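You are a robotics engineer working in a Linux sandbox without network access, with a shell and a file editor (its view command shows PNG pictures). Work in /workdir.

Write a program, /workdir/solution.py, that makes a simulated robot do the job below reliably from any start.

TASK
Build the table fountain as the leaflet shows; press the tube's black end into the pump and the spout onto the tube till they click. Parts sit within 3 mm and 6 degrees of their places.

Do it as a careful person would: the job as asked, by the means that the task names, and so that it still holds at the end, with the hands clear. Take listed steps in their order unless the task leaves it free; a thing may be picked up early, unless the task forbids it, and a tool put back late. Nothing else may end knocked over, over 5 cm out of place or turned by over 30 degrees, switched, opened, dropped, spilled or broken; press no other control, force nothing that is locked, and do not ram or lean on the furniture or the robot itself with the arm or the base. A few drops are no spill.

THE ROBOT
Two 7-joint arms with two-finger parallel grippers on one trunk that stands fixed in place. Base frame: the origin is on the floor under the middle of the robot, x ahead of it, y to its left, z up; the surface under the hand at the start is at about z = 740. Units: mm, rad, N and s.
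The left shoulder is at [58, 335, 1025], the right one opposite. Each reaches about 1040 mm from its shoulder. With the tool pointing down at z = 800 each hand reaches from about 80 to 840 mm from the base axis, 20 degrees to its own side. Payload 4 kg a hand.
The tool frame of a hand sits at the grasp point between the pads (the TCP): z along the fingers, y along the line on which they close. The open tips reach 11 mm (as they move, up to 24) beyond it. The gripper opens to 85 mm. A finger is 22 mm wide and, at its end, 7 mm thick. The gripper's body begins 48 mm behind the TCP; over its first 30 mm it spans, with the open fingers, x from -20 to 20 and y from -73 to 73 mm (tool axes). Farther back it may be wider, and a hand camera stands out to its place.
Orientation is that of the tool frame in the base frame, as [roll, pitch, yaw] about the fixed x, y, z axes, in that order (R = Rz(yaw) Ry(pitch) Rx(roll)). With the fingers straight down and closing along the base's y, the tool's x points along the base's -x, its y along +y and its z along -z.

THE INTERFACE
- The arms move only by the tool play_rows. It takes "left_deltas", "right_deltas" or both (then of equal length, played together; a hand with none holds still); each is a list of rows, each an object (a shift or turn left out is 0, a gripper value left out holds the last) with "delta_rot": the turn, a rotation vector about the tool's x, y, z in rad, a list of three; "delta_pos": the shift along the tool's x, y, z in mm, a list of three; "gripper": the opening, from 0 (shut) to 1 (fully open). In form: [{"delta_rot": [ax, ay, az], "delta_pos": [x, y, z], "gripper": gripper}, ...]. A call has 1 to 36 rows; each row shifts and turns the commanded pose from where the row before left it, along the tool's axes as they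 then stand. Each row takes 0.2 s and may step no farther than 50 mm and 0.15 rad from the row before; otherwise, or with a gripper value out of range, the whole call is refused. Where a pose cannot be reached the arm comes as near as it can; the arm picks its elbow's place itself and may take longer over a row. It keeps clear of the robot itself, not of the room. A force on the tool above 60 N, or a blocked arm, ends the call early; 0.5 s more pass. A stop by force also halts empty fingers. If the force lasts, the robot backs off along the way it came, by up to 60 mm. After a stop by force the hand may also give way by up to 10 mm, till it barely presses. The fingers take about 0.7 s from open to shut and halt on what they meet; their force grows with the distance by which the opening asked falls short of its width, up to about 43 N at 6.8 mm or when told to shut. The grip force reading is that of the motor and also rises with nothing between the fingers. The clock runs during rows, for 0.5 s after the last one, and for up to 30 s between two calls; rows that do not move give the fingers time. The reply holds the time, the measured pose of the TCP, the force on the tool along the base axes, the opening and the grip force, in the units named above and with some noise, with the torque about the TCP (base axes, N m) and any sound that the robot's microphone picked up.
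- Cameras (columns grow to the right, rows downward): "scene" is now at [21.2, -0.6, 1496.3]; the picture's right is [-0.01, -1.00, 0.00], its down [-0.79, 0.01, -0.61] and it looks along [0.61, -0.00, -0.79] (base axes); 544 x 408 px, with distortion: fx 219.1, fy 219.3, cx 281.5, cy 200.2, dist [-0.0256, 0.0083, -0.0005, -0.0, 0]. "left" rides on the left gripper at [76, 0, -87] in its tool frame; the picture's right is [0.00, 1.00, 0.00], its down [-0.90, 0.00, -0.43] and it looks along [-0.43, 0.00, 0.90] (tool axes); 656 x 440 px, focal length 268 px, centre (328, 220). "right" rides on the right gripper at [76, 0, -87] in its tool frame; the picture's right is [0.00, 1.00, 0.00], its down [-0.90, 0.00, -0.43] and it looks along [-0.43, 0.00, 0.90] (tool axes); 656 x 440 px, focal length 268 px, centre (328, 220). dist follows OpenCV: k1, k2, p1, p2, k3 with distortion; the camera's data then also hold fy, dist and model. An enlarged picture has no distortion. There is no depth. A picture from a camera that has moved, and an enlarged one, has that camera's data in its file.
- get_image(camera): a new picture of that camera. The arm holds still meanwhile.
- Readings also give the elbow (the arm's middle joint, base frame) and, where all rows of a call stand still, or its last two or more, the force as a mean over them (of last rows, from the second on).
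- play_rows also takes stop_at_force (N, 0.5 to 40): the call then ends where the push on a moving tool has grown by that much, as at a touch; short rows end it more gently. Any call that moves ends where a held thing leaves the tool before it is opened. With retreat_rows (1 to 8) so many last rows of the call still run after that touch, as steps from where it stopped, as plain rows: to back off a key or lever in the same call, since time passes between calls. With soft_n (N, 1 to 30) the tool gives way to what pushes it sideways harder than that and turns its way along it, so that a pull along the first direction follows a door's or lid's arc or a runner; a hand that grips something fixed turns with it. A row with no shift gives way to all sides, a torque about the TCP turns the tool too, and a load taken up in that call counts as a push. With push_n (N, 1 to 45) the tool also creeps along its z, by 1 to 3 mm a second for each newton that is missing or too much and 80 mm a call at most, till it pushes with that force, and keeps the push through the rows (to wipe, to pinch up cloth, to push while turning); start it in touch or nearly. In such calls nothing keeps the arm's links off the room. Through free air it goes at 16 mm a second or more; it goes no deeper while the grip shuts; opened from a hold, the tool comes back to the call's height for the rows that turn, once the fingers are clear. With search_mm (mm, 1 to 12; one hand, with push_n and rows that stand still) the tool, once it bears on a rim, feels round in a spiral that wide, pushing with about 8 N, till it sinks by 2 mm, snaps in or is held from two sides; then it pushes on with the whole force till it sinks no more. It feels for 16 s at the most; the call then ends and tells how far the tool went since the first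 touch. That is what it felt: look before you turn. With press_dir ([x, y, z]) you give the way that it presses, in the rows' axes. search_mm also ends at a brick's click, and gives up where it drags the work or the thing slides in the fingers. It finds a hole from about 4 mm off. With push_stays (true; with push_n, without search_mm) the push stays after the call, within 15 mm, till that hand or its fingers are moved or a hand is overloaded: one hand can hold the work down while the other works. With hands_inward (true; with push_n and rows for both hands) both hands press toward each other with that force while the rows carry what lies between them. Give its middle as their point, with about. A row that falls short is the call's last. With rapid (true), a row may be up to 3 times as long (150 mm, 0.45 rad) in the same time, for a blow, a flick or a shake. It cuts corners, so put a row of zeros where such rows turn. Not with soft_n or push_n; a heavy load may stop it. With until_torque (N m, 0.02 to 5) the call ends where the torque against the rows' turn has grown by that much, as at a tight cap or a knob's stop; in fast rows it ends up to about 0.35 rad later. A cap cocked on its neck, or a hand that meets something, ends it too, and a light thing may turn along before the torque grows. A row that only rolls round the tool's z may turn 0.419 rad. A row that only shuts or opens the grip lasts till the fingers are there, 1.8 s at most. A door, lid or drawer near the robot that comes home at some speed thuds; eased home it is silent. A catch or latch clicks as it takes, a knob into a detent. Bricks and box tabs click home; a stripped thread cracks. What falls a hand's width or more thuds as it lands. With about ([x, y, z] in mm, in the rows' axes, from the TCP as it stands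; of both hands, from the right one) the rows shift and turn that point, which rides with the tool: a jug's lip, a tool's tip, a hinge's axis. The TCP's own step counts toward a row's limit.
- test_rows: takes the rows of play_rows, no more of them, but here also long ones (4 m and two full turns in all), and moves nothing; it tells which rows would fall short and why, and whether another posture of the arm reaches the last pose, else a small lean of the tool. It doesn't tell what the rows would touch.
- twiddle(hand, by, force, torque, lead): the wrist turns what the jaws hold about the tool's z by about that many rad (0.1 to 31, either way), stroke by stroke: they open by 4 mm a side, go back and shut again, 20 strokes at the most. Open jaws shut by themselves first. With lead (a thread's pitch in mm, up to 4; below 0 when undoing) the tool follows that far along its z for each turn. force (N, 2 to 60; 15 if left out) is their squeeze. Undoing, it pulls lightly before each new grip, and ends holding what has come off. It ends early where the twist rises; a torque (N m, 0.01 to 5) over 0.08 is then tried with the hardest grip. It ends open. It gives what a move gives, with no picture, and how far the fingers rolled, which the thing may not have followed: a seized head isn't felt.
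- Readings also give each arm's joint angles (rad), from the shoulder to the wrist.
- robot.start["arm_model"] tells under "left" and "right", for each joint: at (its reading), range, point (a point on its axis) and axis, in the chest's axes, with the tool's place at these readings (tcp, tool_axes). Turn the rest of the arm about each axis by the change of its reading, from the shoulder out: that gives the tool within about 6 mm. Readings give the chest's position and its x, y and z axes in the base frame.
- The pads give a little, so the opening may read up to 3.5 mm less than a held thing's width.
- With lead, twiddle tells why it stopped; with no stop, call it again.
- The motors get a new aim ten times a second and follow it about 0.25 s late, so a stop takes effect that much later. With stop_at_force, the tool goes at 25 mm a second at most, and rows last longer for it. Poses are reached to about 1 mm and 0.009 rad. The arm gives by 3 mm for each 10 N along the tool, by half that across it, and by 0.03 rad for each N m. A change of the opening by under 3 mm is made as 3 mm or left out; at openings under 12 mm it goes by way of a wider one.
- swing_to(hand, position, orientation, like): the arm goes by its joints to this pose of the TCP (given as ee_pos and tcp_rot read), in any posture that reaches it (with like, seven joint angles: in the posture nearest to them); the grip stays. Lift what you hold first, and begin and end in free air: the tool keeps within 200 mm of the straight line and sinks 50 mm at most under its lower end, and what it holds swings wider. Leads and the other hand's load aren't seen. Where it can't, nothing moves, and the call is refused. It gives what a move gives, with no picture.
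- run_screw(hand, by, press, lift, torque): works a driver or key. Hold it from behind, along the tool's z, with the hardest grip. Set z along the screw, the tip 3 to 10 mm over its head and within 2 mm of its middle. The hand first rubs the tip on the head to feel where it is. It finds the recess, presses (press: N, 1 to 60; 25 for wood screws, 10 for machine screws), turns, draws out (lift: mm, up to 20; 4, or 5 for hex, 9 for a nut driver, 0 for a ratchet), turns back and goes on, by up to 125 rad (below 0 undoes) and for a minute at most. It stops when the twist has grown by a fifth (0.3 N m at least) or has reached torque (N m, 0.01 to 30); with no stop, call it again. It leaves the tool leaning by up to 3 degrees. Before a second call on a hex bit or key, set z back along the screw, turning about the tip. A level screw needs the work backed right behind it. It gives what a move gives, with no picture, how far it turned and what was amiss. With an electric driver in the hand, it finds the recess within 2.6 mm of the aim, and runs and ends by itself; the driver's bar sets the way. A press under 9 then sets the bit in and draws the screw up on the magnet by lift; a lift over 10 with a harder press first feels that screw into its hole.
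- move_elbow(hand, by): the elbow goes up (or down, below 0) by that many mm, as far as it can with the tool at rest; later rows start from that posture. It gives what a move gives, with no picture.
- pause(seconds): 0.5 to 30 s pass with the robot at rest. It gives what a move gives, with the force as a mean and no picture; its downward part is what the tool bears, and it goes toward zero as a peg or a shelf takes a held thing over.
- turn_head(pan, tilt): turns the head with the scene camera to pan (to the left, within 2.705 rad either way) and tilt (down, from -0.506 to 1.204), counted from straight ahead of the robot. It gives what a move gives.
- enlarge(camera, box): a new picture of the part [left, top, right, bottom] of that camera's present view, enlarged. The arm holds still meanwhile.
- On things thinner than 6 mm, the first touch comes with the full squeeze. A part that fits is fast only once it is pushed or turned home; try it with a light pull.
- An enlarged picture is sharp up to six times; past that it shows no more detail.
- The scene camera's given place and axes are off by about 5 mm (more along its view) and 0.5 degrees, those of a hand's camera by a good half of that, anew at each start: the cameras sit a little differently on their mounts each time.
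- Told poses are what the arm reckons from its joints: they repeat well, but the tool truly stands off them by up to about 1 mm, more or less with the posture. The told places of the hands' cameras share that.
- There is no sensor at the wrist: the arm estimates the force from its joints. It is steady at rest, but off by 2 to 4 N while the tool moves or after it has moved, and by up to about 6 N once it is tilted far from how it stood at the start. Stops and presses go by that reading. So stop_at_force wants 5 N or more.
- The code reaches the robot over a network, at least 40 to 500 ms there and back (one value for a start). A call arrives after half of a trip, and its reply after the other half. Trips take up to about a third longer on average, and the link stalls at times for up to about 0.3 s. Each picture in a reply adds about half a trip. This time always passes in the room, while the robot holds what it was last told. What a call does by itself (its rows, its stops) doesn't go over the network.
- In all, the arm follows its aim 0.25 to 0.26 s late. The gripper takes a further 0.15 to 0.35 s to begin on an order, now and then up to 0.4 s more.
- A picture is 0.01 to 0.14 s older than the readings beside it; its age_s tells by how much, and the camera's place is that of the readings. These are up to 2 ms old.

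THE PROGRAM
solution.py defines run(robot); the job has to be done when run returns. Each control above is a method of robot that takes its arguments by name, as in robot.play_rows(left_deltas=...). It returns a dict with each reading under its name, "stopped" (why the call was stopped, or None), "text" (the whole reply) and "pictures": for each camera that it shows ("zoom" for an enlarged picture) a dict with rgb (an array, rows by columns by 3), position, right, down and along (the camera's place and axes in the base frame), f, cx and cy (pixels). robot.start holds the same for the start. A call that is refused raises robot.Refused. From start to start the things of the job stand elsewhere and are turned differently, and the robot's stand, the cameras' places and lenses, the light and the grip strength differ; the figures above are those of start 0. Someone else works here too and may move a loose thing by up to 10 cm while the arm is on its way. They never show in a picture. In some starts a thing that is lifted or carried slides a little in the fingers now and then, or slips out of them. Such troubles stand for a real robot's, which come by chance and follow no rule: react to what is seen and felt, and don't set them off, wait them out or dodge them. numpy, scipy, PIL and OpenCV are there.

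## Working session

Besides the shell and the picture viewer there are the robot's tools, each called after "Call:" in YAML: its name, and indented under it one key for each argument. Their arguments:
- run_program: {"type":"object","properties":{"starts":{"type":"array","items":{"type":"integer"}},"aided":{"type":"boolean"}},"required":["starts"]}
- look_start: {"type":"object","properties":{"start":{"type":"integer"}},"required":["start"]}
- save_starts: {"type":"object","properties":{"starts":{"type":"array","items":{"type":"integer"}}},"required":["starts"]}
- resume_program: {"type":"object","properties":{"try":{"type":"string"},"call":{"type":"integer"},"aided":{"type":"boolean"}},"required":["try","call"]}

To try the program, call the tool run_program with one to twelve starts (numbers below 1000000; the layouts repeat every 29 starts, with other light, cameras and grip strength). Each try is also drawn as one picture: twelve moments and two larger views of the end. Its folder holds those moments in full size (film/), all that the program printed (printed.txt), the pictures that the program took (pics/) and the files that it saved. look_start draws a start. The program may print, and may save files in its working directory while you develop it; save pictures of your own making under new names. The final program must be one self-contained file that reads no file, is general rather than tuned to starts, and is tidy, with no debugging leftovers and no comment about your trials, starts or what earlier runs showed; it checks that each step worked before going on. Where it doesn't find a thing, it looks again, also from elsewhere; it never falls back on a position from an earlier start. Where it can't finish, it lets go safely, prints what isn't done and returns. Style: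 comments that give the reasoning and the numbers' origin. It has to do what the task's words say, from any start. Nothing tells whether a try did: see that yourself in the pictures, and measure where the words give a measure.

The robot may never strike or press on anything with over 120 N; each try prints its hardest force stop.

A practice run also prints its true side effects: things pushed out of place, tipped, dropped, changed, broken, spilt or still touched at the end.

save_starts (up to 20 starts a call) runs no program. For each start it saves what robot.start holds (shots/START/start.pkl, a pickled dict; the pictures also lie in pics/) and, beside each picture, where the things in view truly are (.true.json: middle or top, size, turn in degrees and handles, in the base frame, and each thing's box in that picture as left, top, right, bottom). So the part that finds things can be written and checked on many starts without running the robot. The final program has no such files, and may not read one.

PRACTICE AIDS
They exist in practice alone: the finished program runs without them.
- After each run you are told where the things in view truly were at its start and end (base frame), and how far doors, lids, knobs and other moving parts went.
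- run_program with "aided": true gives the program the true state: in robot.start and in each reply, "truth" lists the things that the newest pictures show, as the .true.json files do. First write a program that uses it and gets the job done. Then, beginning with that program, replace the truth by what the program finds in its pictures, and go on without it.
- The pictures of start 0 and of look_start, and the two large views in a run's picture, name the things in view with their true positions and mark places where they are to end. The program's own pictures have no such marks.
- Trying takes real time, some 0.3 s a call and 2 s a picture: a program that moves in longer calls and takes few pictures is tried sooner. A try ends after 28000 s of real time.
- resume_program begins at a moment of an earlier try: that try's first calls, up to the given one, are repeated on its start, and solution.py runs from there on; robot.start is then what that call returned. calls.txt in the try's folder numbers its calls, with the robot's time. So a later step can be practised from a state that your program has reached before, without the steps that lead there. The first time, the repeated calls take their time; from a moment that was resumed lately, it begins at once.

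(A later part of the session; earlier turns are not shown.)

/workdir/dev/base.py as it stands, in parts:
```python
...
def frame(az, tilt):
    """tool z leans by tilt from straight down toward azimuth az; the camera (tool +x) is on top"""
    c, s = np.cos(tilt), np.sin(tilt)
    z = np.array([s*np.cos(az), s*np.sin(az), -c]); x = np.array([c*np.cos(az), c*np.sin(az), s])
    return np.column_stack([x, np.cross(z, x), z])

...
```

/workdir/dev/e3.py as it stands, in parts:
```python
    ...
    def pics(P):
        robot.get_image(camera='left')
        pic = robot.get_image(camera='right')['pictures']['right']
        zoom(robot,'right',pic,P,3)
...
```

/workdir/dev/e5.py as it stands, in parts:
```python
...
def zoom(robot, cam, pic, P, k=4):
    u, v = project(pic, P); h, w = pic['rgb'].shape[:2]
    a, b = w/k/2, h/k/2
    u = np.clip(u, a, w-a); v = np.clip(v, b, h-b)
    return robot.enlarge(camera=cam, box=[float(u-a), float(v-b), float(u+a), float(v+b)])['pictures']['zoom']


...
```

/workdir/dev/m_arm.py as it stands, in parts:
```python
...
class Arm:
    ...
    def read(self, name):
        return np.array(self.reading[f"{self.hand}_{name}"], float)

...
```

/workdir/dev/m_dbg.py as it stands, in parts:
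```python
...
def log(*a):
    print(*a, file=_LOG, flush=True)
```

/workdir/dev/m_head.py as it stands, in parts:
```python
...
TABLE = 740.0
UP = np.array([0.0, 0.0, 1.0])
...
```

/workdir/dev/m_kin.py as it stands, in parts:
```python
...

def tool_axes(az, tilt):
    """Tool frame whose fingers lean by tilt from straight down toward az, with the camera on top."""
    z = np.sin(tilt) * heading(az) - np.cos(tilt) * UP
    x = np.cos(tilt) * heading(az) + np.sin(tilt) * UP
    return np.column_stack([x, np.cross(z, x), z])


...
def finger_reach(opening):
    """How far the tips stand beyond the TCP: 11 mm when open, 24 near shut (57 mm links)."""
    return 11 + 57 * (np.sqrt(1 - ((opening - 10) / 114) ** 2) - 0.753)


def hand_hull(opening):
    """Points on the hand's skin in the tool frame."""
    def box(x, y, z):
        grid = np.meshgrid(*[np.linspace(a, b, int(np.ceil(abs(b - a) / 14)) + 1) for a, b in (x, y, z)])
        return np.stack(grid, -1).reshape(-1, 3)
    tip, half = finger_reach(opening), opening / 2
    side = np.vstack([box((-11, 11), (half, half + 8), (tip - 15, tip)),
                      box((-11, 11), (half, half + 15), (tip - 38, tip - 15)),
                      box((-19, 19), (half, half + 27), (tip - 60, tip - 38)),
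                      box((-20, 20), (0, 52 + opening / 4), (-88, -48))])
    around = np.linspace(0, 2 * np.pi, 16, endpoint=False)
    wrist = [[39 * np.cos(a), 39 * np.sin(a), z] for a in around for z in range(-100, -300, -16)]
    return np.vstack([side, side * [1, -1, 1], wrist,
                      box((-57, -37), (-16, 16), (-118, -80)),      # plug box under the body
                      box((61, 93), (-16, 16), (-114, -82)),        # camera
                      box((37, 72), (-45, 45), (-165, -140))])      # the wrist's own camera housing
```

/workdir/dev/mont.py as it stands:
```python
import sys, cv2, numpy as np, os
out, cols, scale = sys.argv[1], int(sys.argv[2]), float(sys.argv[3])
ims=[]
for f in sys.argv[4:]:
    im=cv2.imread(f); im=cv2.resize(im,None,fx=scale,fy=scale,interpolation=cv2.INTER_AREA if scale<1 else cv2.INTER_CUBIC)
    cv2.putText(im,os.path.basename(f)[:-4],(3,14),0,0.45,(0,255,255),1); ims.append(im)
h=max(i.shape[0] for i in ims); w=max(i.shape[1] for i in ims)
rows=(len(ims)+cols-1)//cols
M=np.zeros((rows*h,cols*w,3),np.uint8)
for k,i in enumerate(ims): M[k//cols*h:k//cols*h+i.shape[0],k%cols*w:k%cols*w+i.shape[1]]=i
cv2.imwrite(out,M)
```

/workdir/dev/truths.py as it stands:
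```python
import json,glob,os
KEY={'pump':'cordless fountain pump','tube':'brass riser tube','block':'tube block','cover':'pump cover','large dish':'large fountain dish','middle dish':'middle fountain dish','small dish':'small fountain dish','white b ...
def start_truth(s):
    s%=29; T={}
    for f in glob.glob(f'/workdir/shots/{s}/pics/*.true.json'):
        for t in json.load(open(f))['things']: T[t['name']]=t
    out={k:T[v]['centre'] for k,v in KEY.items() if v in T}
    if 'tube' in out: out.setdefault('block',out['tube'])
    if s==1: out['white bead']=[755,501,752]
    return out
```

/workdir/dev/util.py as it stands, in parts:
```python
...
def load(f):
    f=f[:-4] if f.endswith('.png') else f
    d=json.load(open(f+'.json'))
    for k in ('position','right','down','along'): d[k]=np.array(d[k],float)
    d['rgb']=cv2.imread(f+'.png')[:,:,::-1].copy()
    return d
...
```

View /tmp/a.png

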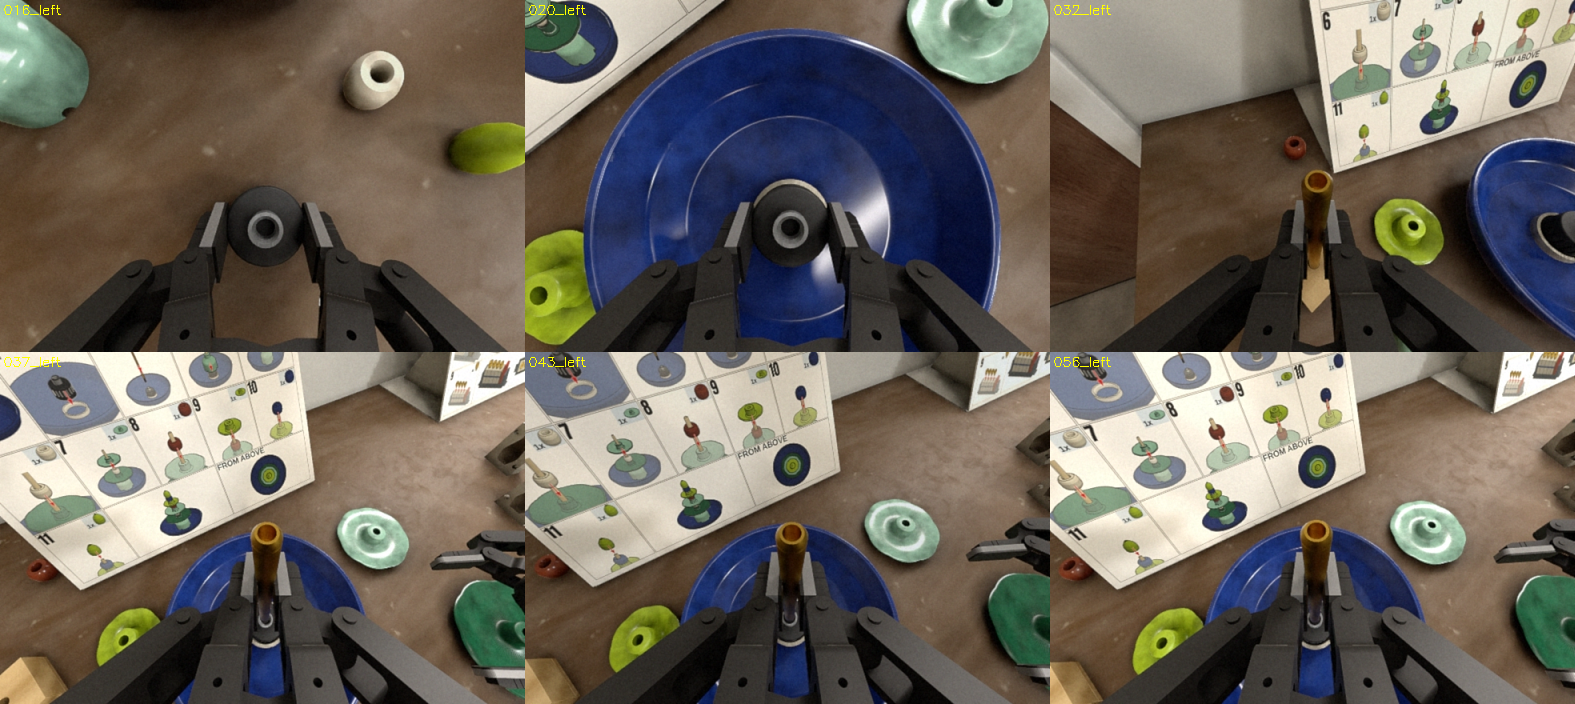

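View /tmp/b.png

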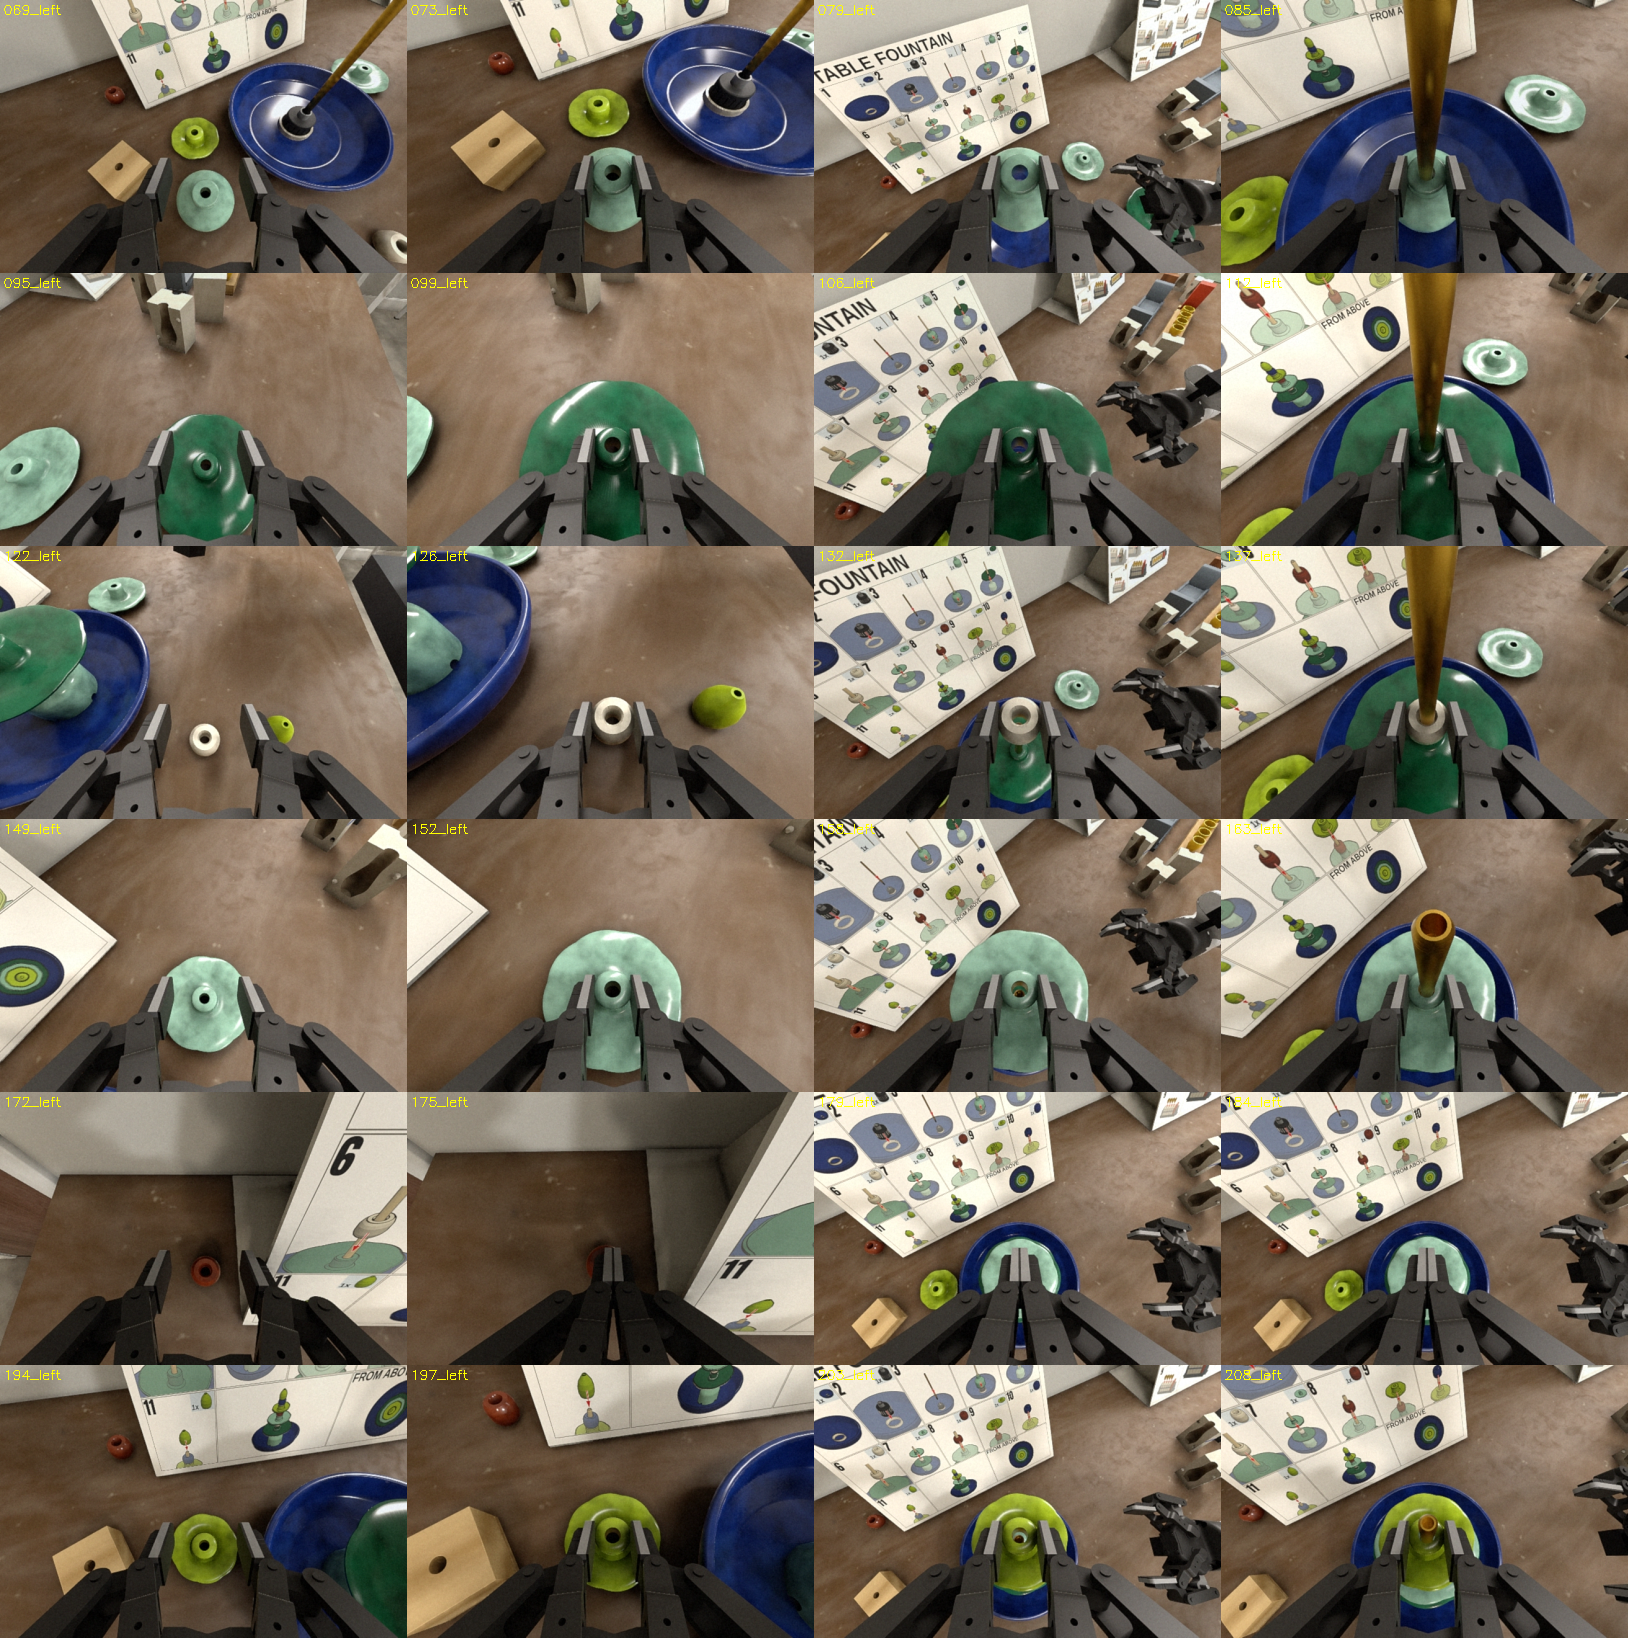

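```bash
cd /workdir && python3 - <<'E'
import pickle,numpy as np
for s in (0,3,7,12):
    S=pickle.load(open(f'shots/{s}/start.pkl','rb'))
    print({k:{a:(b if a!='rgb' else b.shape) for a,b in v.items() if a not in('position','right','down','along')} for k,v in S['pictures'].items()})
print(S.keys()); print(S['arm_model']['left'])
E
cat shots/3/pics/000_scene.true.json | head -c 1500; cat runs/008_start0/printed.txt | head -30 | cut -c1-300; nproc
```

```text
{'scene': {'f': 219.1, 'cx': 281.5, 'cy': 200.2, 'fy': 219.3, 'dist': array([-0.0256,  0.0083, -0.0005, -0.    ,  0.    ]), 'model': 'radial', 'age_s': 0.104, 'rgb': (408, 544, 3)}, 'right': {'f': 268.3, 'cx': 328.0, 'cy': 220.0, 'age_s': 0.096, 'rgb': (440, 656, 3)}, 'left': {'f': 268.3, 'cx': 328.0, 'cy': 220.0, 'age_s': 0.101, 'rgb': (440, 656, 3)}}
{'scene': {'f': 241.0, 'cx': 281.5, 'cy': 200.2, 'fy': 241.2, 'dist': array([-0.0256,  0.0083, -0.0005, -0.    ,  0.    ]), 'model': 'radial', 'age_s': 0.036, 'rgb': (408, 544, 3)}, 'right': {'f': 268.3, 'cx': 328.0, 'cy': 220.0, 'age_s': 0.038, 'rgb': (440, 656, 3)}, 'left': {'f': 268.3, 'cx': 328.0, 'cy': 220.0, 'age_s': 0.051, 'rgb': (440, 656, 3)}}
{'scene': {'f': 280.8, 'cx': 281.5, 'cy': 200.2, 'fy': 281.1, 'dist': array([-0.0256,  0.0083, -0.0005, -0.    ,  0.    ]), 'model': 'radial', 'age_s': 0.095, 'rgb': (408, 544, 3)}, 'right': {'f': 268.3, 'cx': 328.0, 'cy': 220.0, 'age_s': 0.084, 'rgb': (440, 656, 3)}, 'left': {'f': 268.3, 'cx': 328.0, 'cy': 220.0, 'age_s': 0.076, 'rgb': (440, 656, 3)}}
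{'scene': {'f': 247.8, 'cx': 281.5, 'cy': 200.2, 'fy': 248.0, 'dist': array([-0.0256,  0.0083, -0.0005, -0.    ,  0.    ]), 'model': 'radial', 'age_s': 0.036, 'rgb': (408, 544, 3)}, 'right': {'f': 268.3, 'cx': 328.0, 'cy': 220.0, 'age_s': 0.03, 'rgb': (440, 656, 3)}, 'left': {'f': 268.3, 'cx': 328.0, 'cy': 220.0, 'age_s': 0.049, 'rgb': (440, 656, 3)}}
dict_keys(['stopped', 'text', 'clock', 'left_ee_pos', 'left_tcp_rot', 'left_wrist_force', 'left_wrist_torque', 'left_grip_width', 'left_grip_force', 'left_joint angles', 'left_elbow', 'right_ee_pos', 'right_tcp_rot', 'right_wrist_force', 'right_wrist_torque', 'right_grip_width', 'right_grip_force', 'right_joint angles', 'right_elbow', 'chest position', 'chest axes', 'head pan, tilt', 'pictures', 'arm_model'])
{'at': [0.05271, 0.19042, -0.39549, 1.43867, 0.07243, 1.52769, 2.69776], 'range': [[-3.05433, 3.05433], [-2.19911, 2.19911], [-3.05433, 3.05433], [0.03491, 2.53073], [-3.05433, 3.05433], [-2.04204, 2.04204], [-3.05433, 3.05433]], 'point': [[60.0, 330.0, -128.4], [60.3, 335.4, 0.0], [100.4, 339.6, 206.6], [137.4, 331.8, 413.6], [322.7, 236.4, 405.0], [418.1, 190.7, 400.3], [417.9, 190.5, 232.9]], 'axis': [[0.0, 0.0, -1.0], [0.0527, 0.9986, 0.0], [0.189, -0.01, 0.9819], [0.4263, 0.9016, -0.0729], [0.9018, -0.4299, -0.0438], [0.4303, 0.9027, -0.0006], [-0.0009, -0.0003, -1.0]], 'slides': [False, False, False, False, False, False, False], 'tcp': [417.8, 190.5, 90.8], 'tool_axes': [[-1.0, 0.0011, 0.0009], [0.0011, 1.0, -0.0003], [-0.0009, -0.0003, -1.0]]}
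{"time_s": 0.0, "things": [{"name": "cordless fountain pump", "centre": [473.0, -82.0, 761.0], "size": [44.0, 44.0, 42.0], "yaw": -100.0, "tilt": 0, "foot_top_z": [740.0, 782.0], "box": [256, 181, 269, 195]}, {"name": "pump cover", "centre": [651.0, 128.0, 774.0], "size": [74.0, 74.0, 68.0], "yaw": -70.0, "tilt": 0, "foot_top_z": [740.0, 808.0], "box": [187, 151, 209, 174]}, {"name": "large fountain dish", "centre": [600.0, -377.0, 753.0], "size": [140.0, 140.0, 26.0], "yaw": -88.0, "tilt": 0, "foot_top_z": [740.0, 766.0], "box": [310, 132, 344, 159]}, {"name": "white glazed bead", "centre": [735.0, 167.0, 752.0], "size": [33.0, 31.0, 24.0], "yaw": 1.0, "tilt": 0, "foot_top_z": [740.0, 764.0], "box": [182, 145, 191, 154]}, {"name": "middle fountain dish", "centre": [770.0, -297.0, 753.0], "size": [108.0, 108.0, 26.0], "yaw": -73.0, "tilt": 0, "foot_top_z": [740.0, 766.0], "box": [282, 112, 308, 131]}, {"name": "brown glazed bead", "centre": [721.0, 308.0, 752.0], "size": [33.0, 31.0, 24.0], "yaw": 149.0, "tilt": 0, "foot_top_z": [740.0, 764.0], "box": [145, 156, 155, 166]}, {"name": "small fountain dish", "centre": [867.0, 228.0, 753.0], "size": [78.0, 78.0, 26.0], "yaw": -19.0, "tilt": 0, "foot_top_z": [740.0, 766.0], "box": [165, 123, 178, 138]}, {"name": "blue glazed bead", "centre": [523.0, 151.0, 752.0], "size": [33.0, 31.0, 24.0], "yaw": -114.0, "tilt": 0, "foot_top_z": [740.0, 764.0], "box": [191, 187, 201, 198]}, {"name": "brass riser tube", "centre": [743.0, 232.0, 82
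```

```bash
cd /workdir && python3 - <<'E'
import re
s=open('dev/m_kin.py').read()
i=s.index('def hand_hull')
s=s[:i]+'''def hand_boxes(opening):
    """The hand in the tool frame. Rows: x from, |y| from, z from, x to, |y| to, z to, rounding."""
    tip, half = finger_reach(opening), opening / 2
    return np.array([[-11, half, tip - 15, 11, half + 8, tip, 0],               # fingertips
                     [-11, half, tip - 38, 11, half + 15, tip - 15, 0],
                     [-19, half, tip - 60, 19, half + 27, tip - 38, 0],         # links
                     [-20, 0, -88, 20, 52 + opening / 4, -48, 0],
                     [0, 0, -310, 0, 0, -115, 39],                              # body and wrist
                     [-57, 0, -118, -37, 16, -80, 0],                           # plug under the body
                     [61, 0, -114, 93, 16, -82, 0],                             # camera
                     [37, 0, -165, 72, 45, -140, 0]])                           # housing on the wrist


def hand_clearance(points, at, opening):
    """Least distance from the hand at this pose to the points; below zero they are inside it."""
    local = (points - at[:3]) @ tool_axes(*at[3:])
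    local[:, 1] = np.abs(local[:, 1])
    local = local[((local > [-90, 0, -380]) & (local < [125, 105, 55])).all(1), None]
    boxes = hand_boxes(opening)
    beyond = np.maximum(boxes[:, :3] - local, local - boxes[:, 3:6])
    return np.min(np.linalg.norm(np.maximum(beyond, 0), axis=2) - boxes[:, 6] + np.minimum(beyond.max(2), 0),
                  initial=30.0)


def rod_clearance(points, a, b, radius):
    share = np.clip((points - a) @ (b - a) / np.sum((b - a) ** 2), 0, 1)
    return np.min(np.linalg.norm(points - a - share[:, None] * (b - a), axis=1) - radius, initial=30.0)
'''
open('dev/m_kin.py','w').write(s)
E
cat > /tmp/lay.py <<'E'
exec(open('dev/truths.py').read())
import numpy as np
T=[start_truth(s) for s in range(20)]
for k in KEY:
    a=np.array([t[k][:2] for t in T if k in t]); b=np.array([np.subtract(t[k][:2],t['basin'][:2]) for t in T if k in t])
    print(k,len(a),a.min(0),a.max(0),'rel',b.min(0),b.max(0))
E
python3 /tmp/lay.py; cat runs/009_start3/pics/*zoom.json | head -c 900; ls runs/009_start3/pics; python3 dev/mont.py /tmp/a.png 2 1.2 $(ls runs/009_start17/pics/*zoom.png | head -2) $(ls runs/009_start3/pics/*zoom.png | head -2)
```

```text
pump 20 [ 367. -155.] [872. 381.] rel [-275. -125.] [242. 414.]
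tube 20 [612. 139.] [765. 328.] rel [-40. 199.] [135. 316.]
block 20 [612. 138.] [765. 328.] rel [-40. 199.] [135. 316.]
cover 20 [414.  -1.] [849. 441.] rel [-266.    7.] [169. 386.]
large dish 20 [ 454. -438.] [ 600. -170.] rel [-200. -328.] [ -35. -210.]
middle dish 20 [ 638. -374.] [ 770. -135.] rel [   8. -319.] [ 105. -175.]
small dish 20 [442.  89.] [867. 305.] rel [-188.  150.] [228. 385.]
white bead 20 [337.  44.] [891. 501.] rel [-293.   25.] [261. 431.]
brown bead 20 [366.  38.] [907. 339.] rel [-264.   18.] [227. 394.]
blue bead 20 [351. -47.] [888. 422.] rel [-279.  -17.] [208. 407.]
spout 20 [ 352. -288.] [770. 178.] rel [-278. -308.] [140. 158.]
basin 20 [ 630. -130.] [680.  70.] rel [0. 0.] [0. 0.]
{"position": [23.5, -0.1, 1499.5], "right": [-0.0011, -1.0, 0.0], "down": [-0.7635, 0.0009, -0.6458], "along": [0.6458, -0.0007, -0.7635], "f": 621.8, "cx": 482.5, "cy": 168.1, "age_s": 0.032}{"position": [23.5, -0.1, 1499.5], "right": [-0.0011, -1.0, 0.0], "down": [-0.7635, 0.0009, -0.6458], "along": [0.6458, -0.0007, -0.7635], "f": 592.6, "cx": 47.8, "cy": 170.1, "age_s": 0.045}{"position": [23.5, -0.1, 1499.5], "right": [-0.0011, -1.0, 0.0], "down": [-0.7635, 0.0009, -0.6458], "along": [0.6458, -0.0007, -0.7635], "f": 956.5, "cx": 200.8, "cy": 477.0, "age_s": 0.037}000_left.json
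000_left.png
000_right.json
000_right.png
000_scene.json
000_scene.png
008_scene.json
008_scene.png
009_zoom.json
009_zoom.png
010_zoom.json
010_zoom.png
011_zoom.json
011_zoom.png
```

View /tmp/a.png

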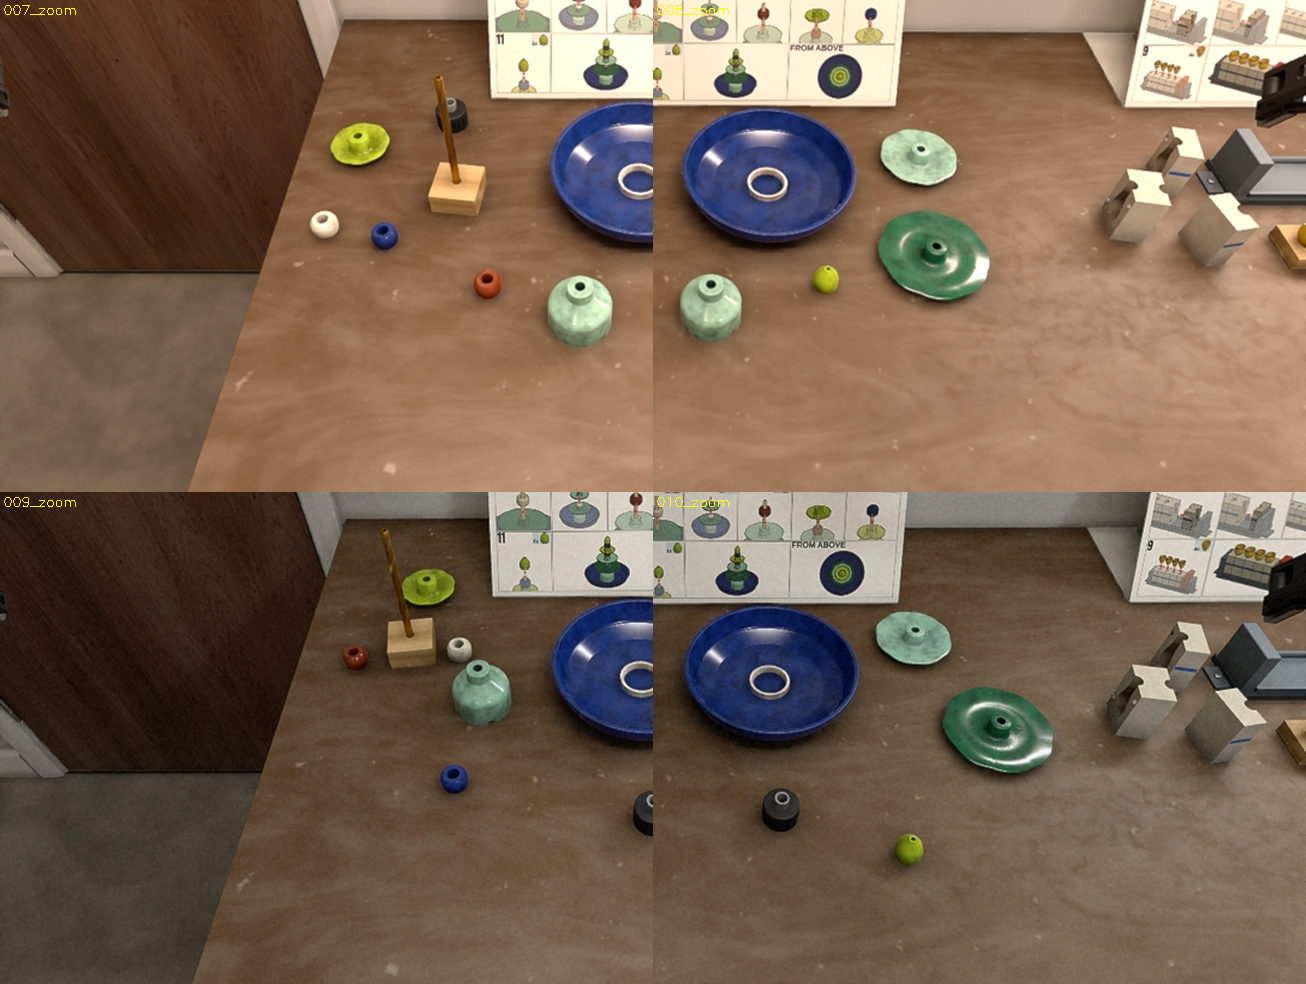

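```bash
cd /workdir && cat > dev/m_view.py <<'E'


def project(pic, points):
    """Pixels of base-frame points; points behind the camera land far outside the picture."""
    d = np.asarray(points, float) - pic["position"]
    depth = np.maximum(d @ pic["along"], 1e-3)
    return np.stack([pic["cx"] + pic["f"] * (d @ pic["right"]) / depth,
                     pic["cy"] + pic["f"] * (d @ pic["down"]) / depth], -1)


def sample(image, pixels):
    pixels = pixels.astype(np.float32)
    return cv2.remap(image, pixels[..., 0], pixels[..., 1], cv2.INTER_LINEAR, borderValue=(np.nan,) * 3)


def log_colours(pic, blur):
    """Logarithms turn the unknown gain and colour cast into plain offsets."""
    return np.log(cv2.GaussianBlur(pic["rgb"].astype(np.float32), (0, 0), blur) + 4)


CELL = 2.0
CORNER = np.array([240.0, -740.0])
GROUND = np.stack(np.meshgrid(CORNER[0] + CELL * np.arange(440), CORNER[1] + CELL * np.arange(700),
                              [TABLE], indexing="ij"), -1)[:, :, 0]


class Overview:
    """Pictures from one viewpoint, laid flat on the table top and sorted by colour."""

    def __init__(self, pics):
        self.eye = np.array(pics[0]["position"], float)
        flat = np.full(GROUND.shape, np.nan, np.float32)
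        for pic in pics:
            colours = log_colours(pic, 0.7)
            if "blind" in pic:
                colours[pic["blind"]] = np.nan
            tile = sample(colours, project(pic, GROUND))
            shared = np.isfinite(tile[..., 0] + flat[..., 0])
            if shared.sum() > 500:
                tile += np.median(flat[shared] - tile[shared], 0)
            flat = np.where(np.isnan(flat), tile, flat)
        self.seen = np.isfinite(flat[..., 0])
        flat = np.nan_to_num(flat)
        tone = np.dstack([flat[..., 0] - flat[..., 1], flat[..., 2] - flat[..., 1], flat.mean(2)])

        # The table fills most of the near middle, so the median there is its colour. A smooth fit
        # then follows its shading, which spans a factor of two from front to back.
        x, y = (GROUND[..., 0] - 600) / 400, GROUND[..., 1] / 400
        tone -= np.median(tone[self.seen & (np.abs(x) < 0.65) & (np.abs(y) < 0.95)], 0)
        terms = np.dstack([x ** 0, x, y, x * x, x * y, y * y])
        local = tone
        for limits in ((0.08, 0.15, 0.5), (0.06, 0.10, 0.3), (0.06, 0.10, 0.25)):
            fits = (self.seen & (np.abs(local) < limits).all(2))[::4, ::4]
            local = tone - terms @ np.linalg.lstsq(terms[::4, ::4][fits], tone[::4, ::4][fits], rcond=None)[0]

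        # Limits lie halfway between the parts' colours: log(R/G), log(B/G), log(brightness), less the table's.
        red, blue, light = tone[..., 0], tone[..., 1], local[..., 2]
        grey = (red > -0.31) & (local[..., 0] < -0.07) & (local[..., 1] > 0.03) & (blue < 0.4)
        self.masks = {
            "blue": (blue > 0.45) & (red < -0.15),
            "lime": (blue < -0.55) & (red < -0.13),
            "brass": (blue < -0.45) & (red > -0.13) & (red < 0.42),
            "red": red > 0.42,
            "green": (red < -0.54) & (np.abs(blue) < 0.4),
            "celadon": (red > -0.56) & (red < -0.31) & (np.abs(blue - 0.07) < 0.2) & (light > 0.1),
            "white": grey & (light > 0.25),
            "black": grey & (light < -0.15),
            "wood": (np.abs(red) < 0.12) & (blue > -0.55) & (local[..., 1] < -0.06) & (light > 0.17),
            "table": (np.abs(local[..., 0] - 0.02) < 0.09) & (np.abs(local[..., 1] + 0.03) < 0.13)
                     & (light > -0.9) & (light < 0.24),
        }
        self.masks = {name: mask & self.seen for name, mask in self.masks.items()}
        bare = ndimage.binary_opening(self.masks["table"], iterations=4)
        labels = ndimage.label(bare)[0]
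        biggest = np.argwhere(labels == np.argmax(np.bincount(labels[bare], minlength=1)))
        hull = cv2.convexHull(biggest[:, ::-1].astype(np.int32))
        self.top = cv2.fillConvexPoly(np.zeros(bare.shape, np.uint8), hull, 1) > 0
        self.bright = self.seen & (light > 0.24)
        self.open = self.seen.copy()                    # not yet explained by a known thing

    def flatten(self, xy, height):
        """Where a point this high above the table appears on it, and by how much it is enlarged."""
        scale = (self.eye[2] - TABLE) / (self.eye[2] - TABLE - height)
        return self.eye[:2] + (xy - self.eye[:2]) * scale, scale

    @staticmethod
    def at(mask, xy):
        i, j = np.moveaxis(np.round((xy - CORNER) / CELL).astype(int), -1, 0)
        inside = (i >= 0) & (i < mask.shape[0]) & (j >= 0) & (j < mask.shape[1])
        return mask[i * inside, j * inside] & inside

    def outline(self, part, xy, foot=0.0):
        """24 points round the silhouette of the part for each of the places xy."""
        ways = circle(24)
        rims = []
        for height, radius in part.discs:
            centre, scale = self.flatten(xy, foot + height)
            rims.append(centre[:, None] + radius * scale * ways)
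        rims = np.array(rims)
        outermost = (rims * ways).sum(-1).argmax(0)
        return np.take_along_axis(rims, outermost[None, ..., None], 0)[0]

    def claim(self, part, foot):
        rim = self.outline(part, foot[None, :2], foot[2] - TABLE)[0] + 4 * circle(24)
        corners = np.round((rim - CORNER) / CELL)[:, ::-1].astype(np.int32)
        self.open &= cv2.fillPoly(np.zeros(self.open.shape, np.uint8), [corners], 1) == 0

    def find(self, part, wrong=()):
        """The place where the part's colour best fills its silhouette and ends at its edge, or None."""
        mask, ways = self.masks[part.colour] & self.open, circle(24)
        places = GROUND[::2, ::2, :2][self.top[::2, ::2]]
        near = ndimage.uniform_filter(mask.astype(np.float32), int(part.radius)) > 0.15
        places = places[self.at(near, self.flatten(places, part.height / 2)[0])]
        for xy in wrong:
            places = places[np.linalg.norm(places - xy, axis=1) > 20]
        if part is PARTS["tube"]:
            # Too thin for an outline: brass from the block up to the tip, none beside or beyond it.
            inside, beyond = (np.stack([self.flatten(places, h)[0] for h in heights], 1)
                              for heights in (range(38, 208, 6), [16, 22, 28, 214, 220, 226] * 5))
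            outside = np.hstack([inside + [0, 13], inside - [0, 13], beyond])
            foreign = 0.5 * (1 - self.at(self.masks["wood"], self.flatten(places, 30)[0][:, None] + 17 * ways).mean(1))
        else:
            rim = self.outline(part, places)
            middle = rim.mean(1, keepdims=True)
            inside = np.hstack([rim - 3 * ways, middle + 0.65 * (rim - middle), middle + 0.3 * (rim - middle)[:, ::2]])
            outside = np.hstack([rim + 5 * ways, rim + 11 * ways])
            # A part has table round it; white all round means a picture on a leaflet.
            foreign = 0.4 * self.at(self.open & ~self.masks["table"], outside).mean(1) \
                + 0.5 * self.at(self.open & self.masks["white"], outside).mean(1)
        score = self.at(mask, inside).mean(1) / np.maximum(self.at(self.open, inside).mean(1), 0.7) \
            - self.at(mask, outside).mean(1) - foreign
        self.best = score.max(initial=0)  # DBG
        if score.max(initial=0) < 0.2:
            return None
        around = np.linalg.norm(places - places[score.argmax()], axis=1) < 20
        return places[around & (score > score.max() - 0.05)].mean(0)

    def clutter(self):
        """Points on whatever stands on the table and has not been claimed.

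        A thing stands where the table is hidden, and is no taller than the line of sight over it."""
        other = self.seen & ~self.masks["table"] & (self.top | self.bright)
        other = ndimage.binary_closing(ndimage.binary_opening(other, iterations=2), iterations=4)
        other &= ~ndimage.binary_dilation(self.seen & ~self.open, iterations=6)
        other = ndimage.binary_opening(other, iterations=4)
        bare = ndimage.binary_erosion(self.seen, iterations=8) & ~ndimage.binary_fill_holes(other)
        heights = np.arange(0, 290, 8)
        solid = np.stack([other[::4, ::4]] + [~self.at(bare, self.flatten(GROUND[::4, ::4, :2], h)[0])
                                              for h in heights[1:]], -1).cumprod(-1) > 0
        i, j, k = np.nonzero(solid & ~ndimage.binary_erosion(solid, border_value=1))
        return GROUND[4 * i, 4 * j] + heights[k, None] * UP
E
python3 - <<'E'
s=open('/workdir/dev/m_kin.py').read()
s=s.replace('''def tool_axes(''','''def circle(count):
    angles = np.arange(count) * 2 * np.pi / count
    return np.c_[np.cos(angles), np.sin(angles)]


def tool_axes(''',1)
open('/workdir/dev/m_kin.py','w').write(s)
E
cat > /tmp/c.py <<'E'
for f in ('util','truths','m_head','m_kin','m_parts','m_view'): exec(open(f'dev/{f}.py').read())
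import time
np.set_printoptions(precision=0, suppress=True, linewidth=150)
COL={'blue':(255,0,0),'lime':(0,255,180),'brass':(0,160,200),'red':(0,0,255),'green':(0,120,0),'celadon':(180,230,150),'white':(255,255,255),'black':(90,0,90),'wood':(120,190,255),'table':(50,60,80)}
out=[]
for d in sorted(glob.glob('runs/009_*')):
    s=int(d.split('start')[1]); T=start_truth(s); t0=time.time()
    V=Overview([load(f) for f in sorted(glob.glob(d+'/pics/*zoom.png'))[:2]])
    line=f'{s:2} '; F={}
    for k in ['basin','tube','block','large dish','middle dish','cover','small dish','brown bead','blue bead','spout','white bead','pump']:
        p=PARTS[k]; xy=V.find(p); b=V.best
        if xy is None: line+=k[:3]+' NONE|'; continue
        V.find(p,[xy+30*w for w in circle(8)]+[xy]); F[k]=xy
        V.claim(p,np.r_[xy,TABLE+6*(k=='tube')])
        line+=f"{k[:3]} {b*100:2.0f}/{V.best*100:2.0f} {np.linalg.norm(xy-T[k][:2]-F['basin']+T['basin'][:2]):2.0f}|"
    C=V.clutter()
    print(line, round(time.time()-t0,1),len(C))
    im=np.zeros(GROUND.shape,np.uint8)
    for c in list(COL)[::-1]: im[V.masks[c]]=COL[c]
    h=np.zeros(GROUND.shape,np.uint8); h[V.top]=(40,40,40); h[V.seen&~V.open]=(120,60,0)
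    for p in C[np.argsort(C[:,2])]: i,j=np.round((p[:2]-CORNER)/CELL).astype(int); h[i:i+4,j:j+4]=(0,min(255,60+(p[2]-740)*0.8),255 if p[2]>900 else 0)
    out.append(cv2.resize(np.hstack([im[::-1,::-1],h[::-1,::-1]]),None,fx=0.5,fy=0.5,interpolation=cv2.INTER_AREA))
cv2.imwrite('/tmp/m.png',np.vstack([np.hstack(out[i:i+2]) for i in range(0,10,2)]))
E
python3 /tmp/c.py
```

```text
 1 bas 78/21  0|tub 77/44  7|blo 52/12  4|lar 70/13  2|mid 85/56  2|cov 75/15  2|sma 82/23  2|bro 100/ 0  2|blu 99/ 0  4|spo 96/ 2  2|whi 94/38  9|pum 73/20  4| 0.7 23803
11 bas 68/17  0|tub 73/21  6|blo 28/ 8  4|lar 39/ 3  2|mid 77/60  3|cov 73/ 2  1|sma 82/23  3|bro 79/ 0  3|blu 100/11  5|spo 92/ 0  2|whi 95/76  1|pum 68/ 0  4| 0.5 20508
12 bas 74/17  0|tub 78/32  6|blo 47/ 8  3|lar 59/15  3|mid 88/56  3|cov 88/ 5  3|sma 82/32  1|bro 90/ 0  1|blu 99/ 0  3|spo 95/ 0  3|whi 93/46  3|pum 72/18  9| 0.6 20794
14 bas 62/18  0|tub 79/28  8|blo 30/ 0  7|lar 61/14  4|mid 74/58  5|cov 72/10  9|sma 80/25  6|bro 97/ 0  6|blu 98/ 0  7|spo 95/ 0  2|whi 93/46  5|pum 60/51  2| 0.6 19268
17 bas 76/17  0|tub 81/15  8|blo 31/ 9  4|lar 75/14  0|mid 87/57  2|cov 65/ 1  1|sma 78/25  6|bro 94/ 0  1|blu 92/ 0  4|spo 90/ 0  2|whi 97/57  7|pum 45/35 10| 0.6 18718
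19 bas 66/14  0|tub 75/28  8|blo 41/ 6  2|lar 68/12  3|mid 81/57  4|cov 82/ 7  5|sma 83/25  3|bro 92/ 0  3|blu 100/ 8  2|spo 95/ 0  2|whi 92/40  3|pum 63/50 11| 0.6 21334
 3 bas 70/18  0|tub 76/26  3|blo 24/11  8|lar 59/13  1|mid 83/54  1|cov 68/ 0  4|sma 85/23  3|bro 88/ 0  1|blu 98/ 0  1|spo 95/ 0  1|whi 82/63  5|pum 63/26  2| 0.6 20312
 5 bas 79/16  0|tub 73/25  5|blo 28/ 0  7|lar 36/ 7  6|mid 82/55  4|cov 73/ 0  7|sma 88/33  7|bro 90/ 0  7|blu 100/ 0  7|spo 96/ 2  7|whi 100/49 10|pum 67/18 10| 0.6 24773
 7 bas 72/16  0|tub 75/25  4|blo 32/ 0  5|lar 71/12  3|mid 83/59  3|cov 84/ 0  5|sma 74/27  6|bro 95/ 0  2|blu 79/ 0 11|spo 95/ 2  1|whi 94/44  5|pum 69/16  5| 0.7 21626
 8 bas 77/15  0|tub 80/41  7|blo 54/13  1|lar 77/10  3|mid 83/62  1|cov 80/ 3  3|sma 90/30  1|bro 100/ 0  2|blu 98/ 0  5|spo 92/ 0  3|whi 97/44  8|pum 63/19  5| 0.7 22750
```

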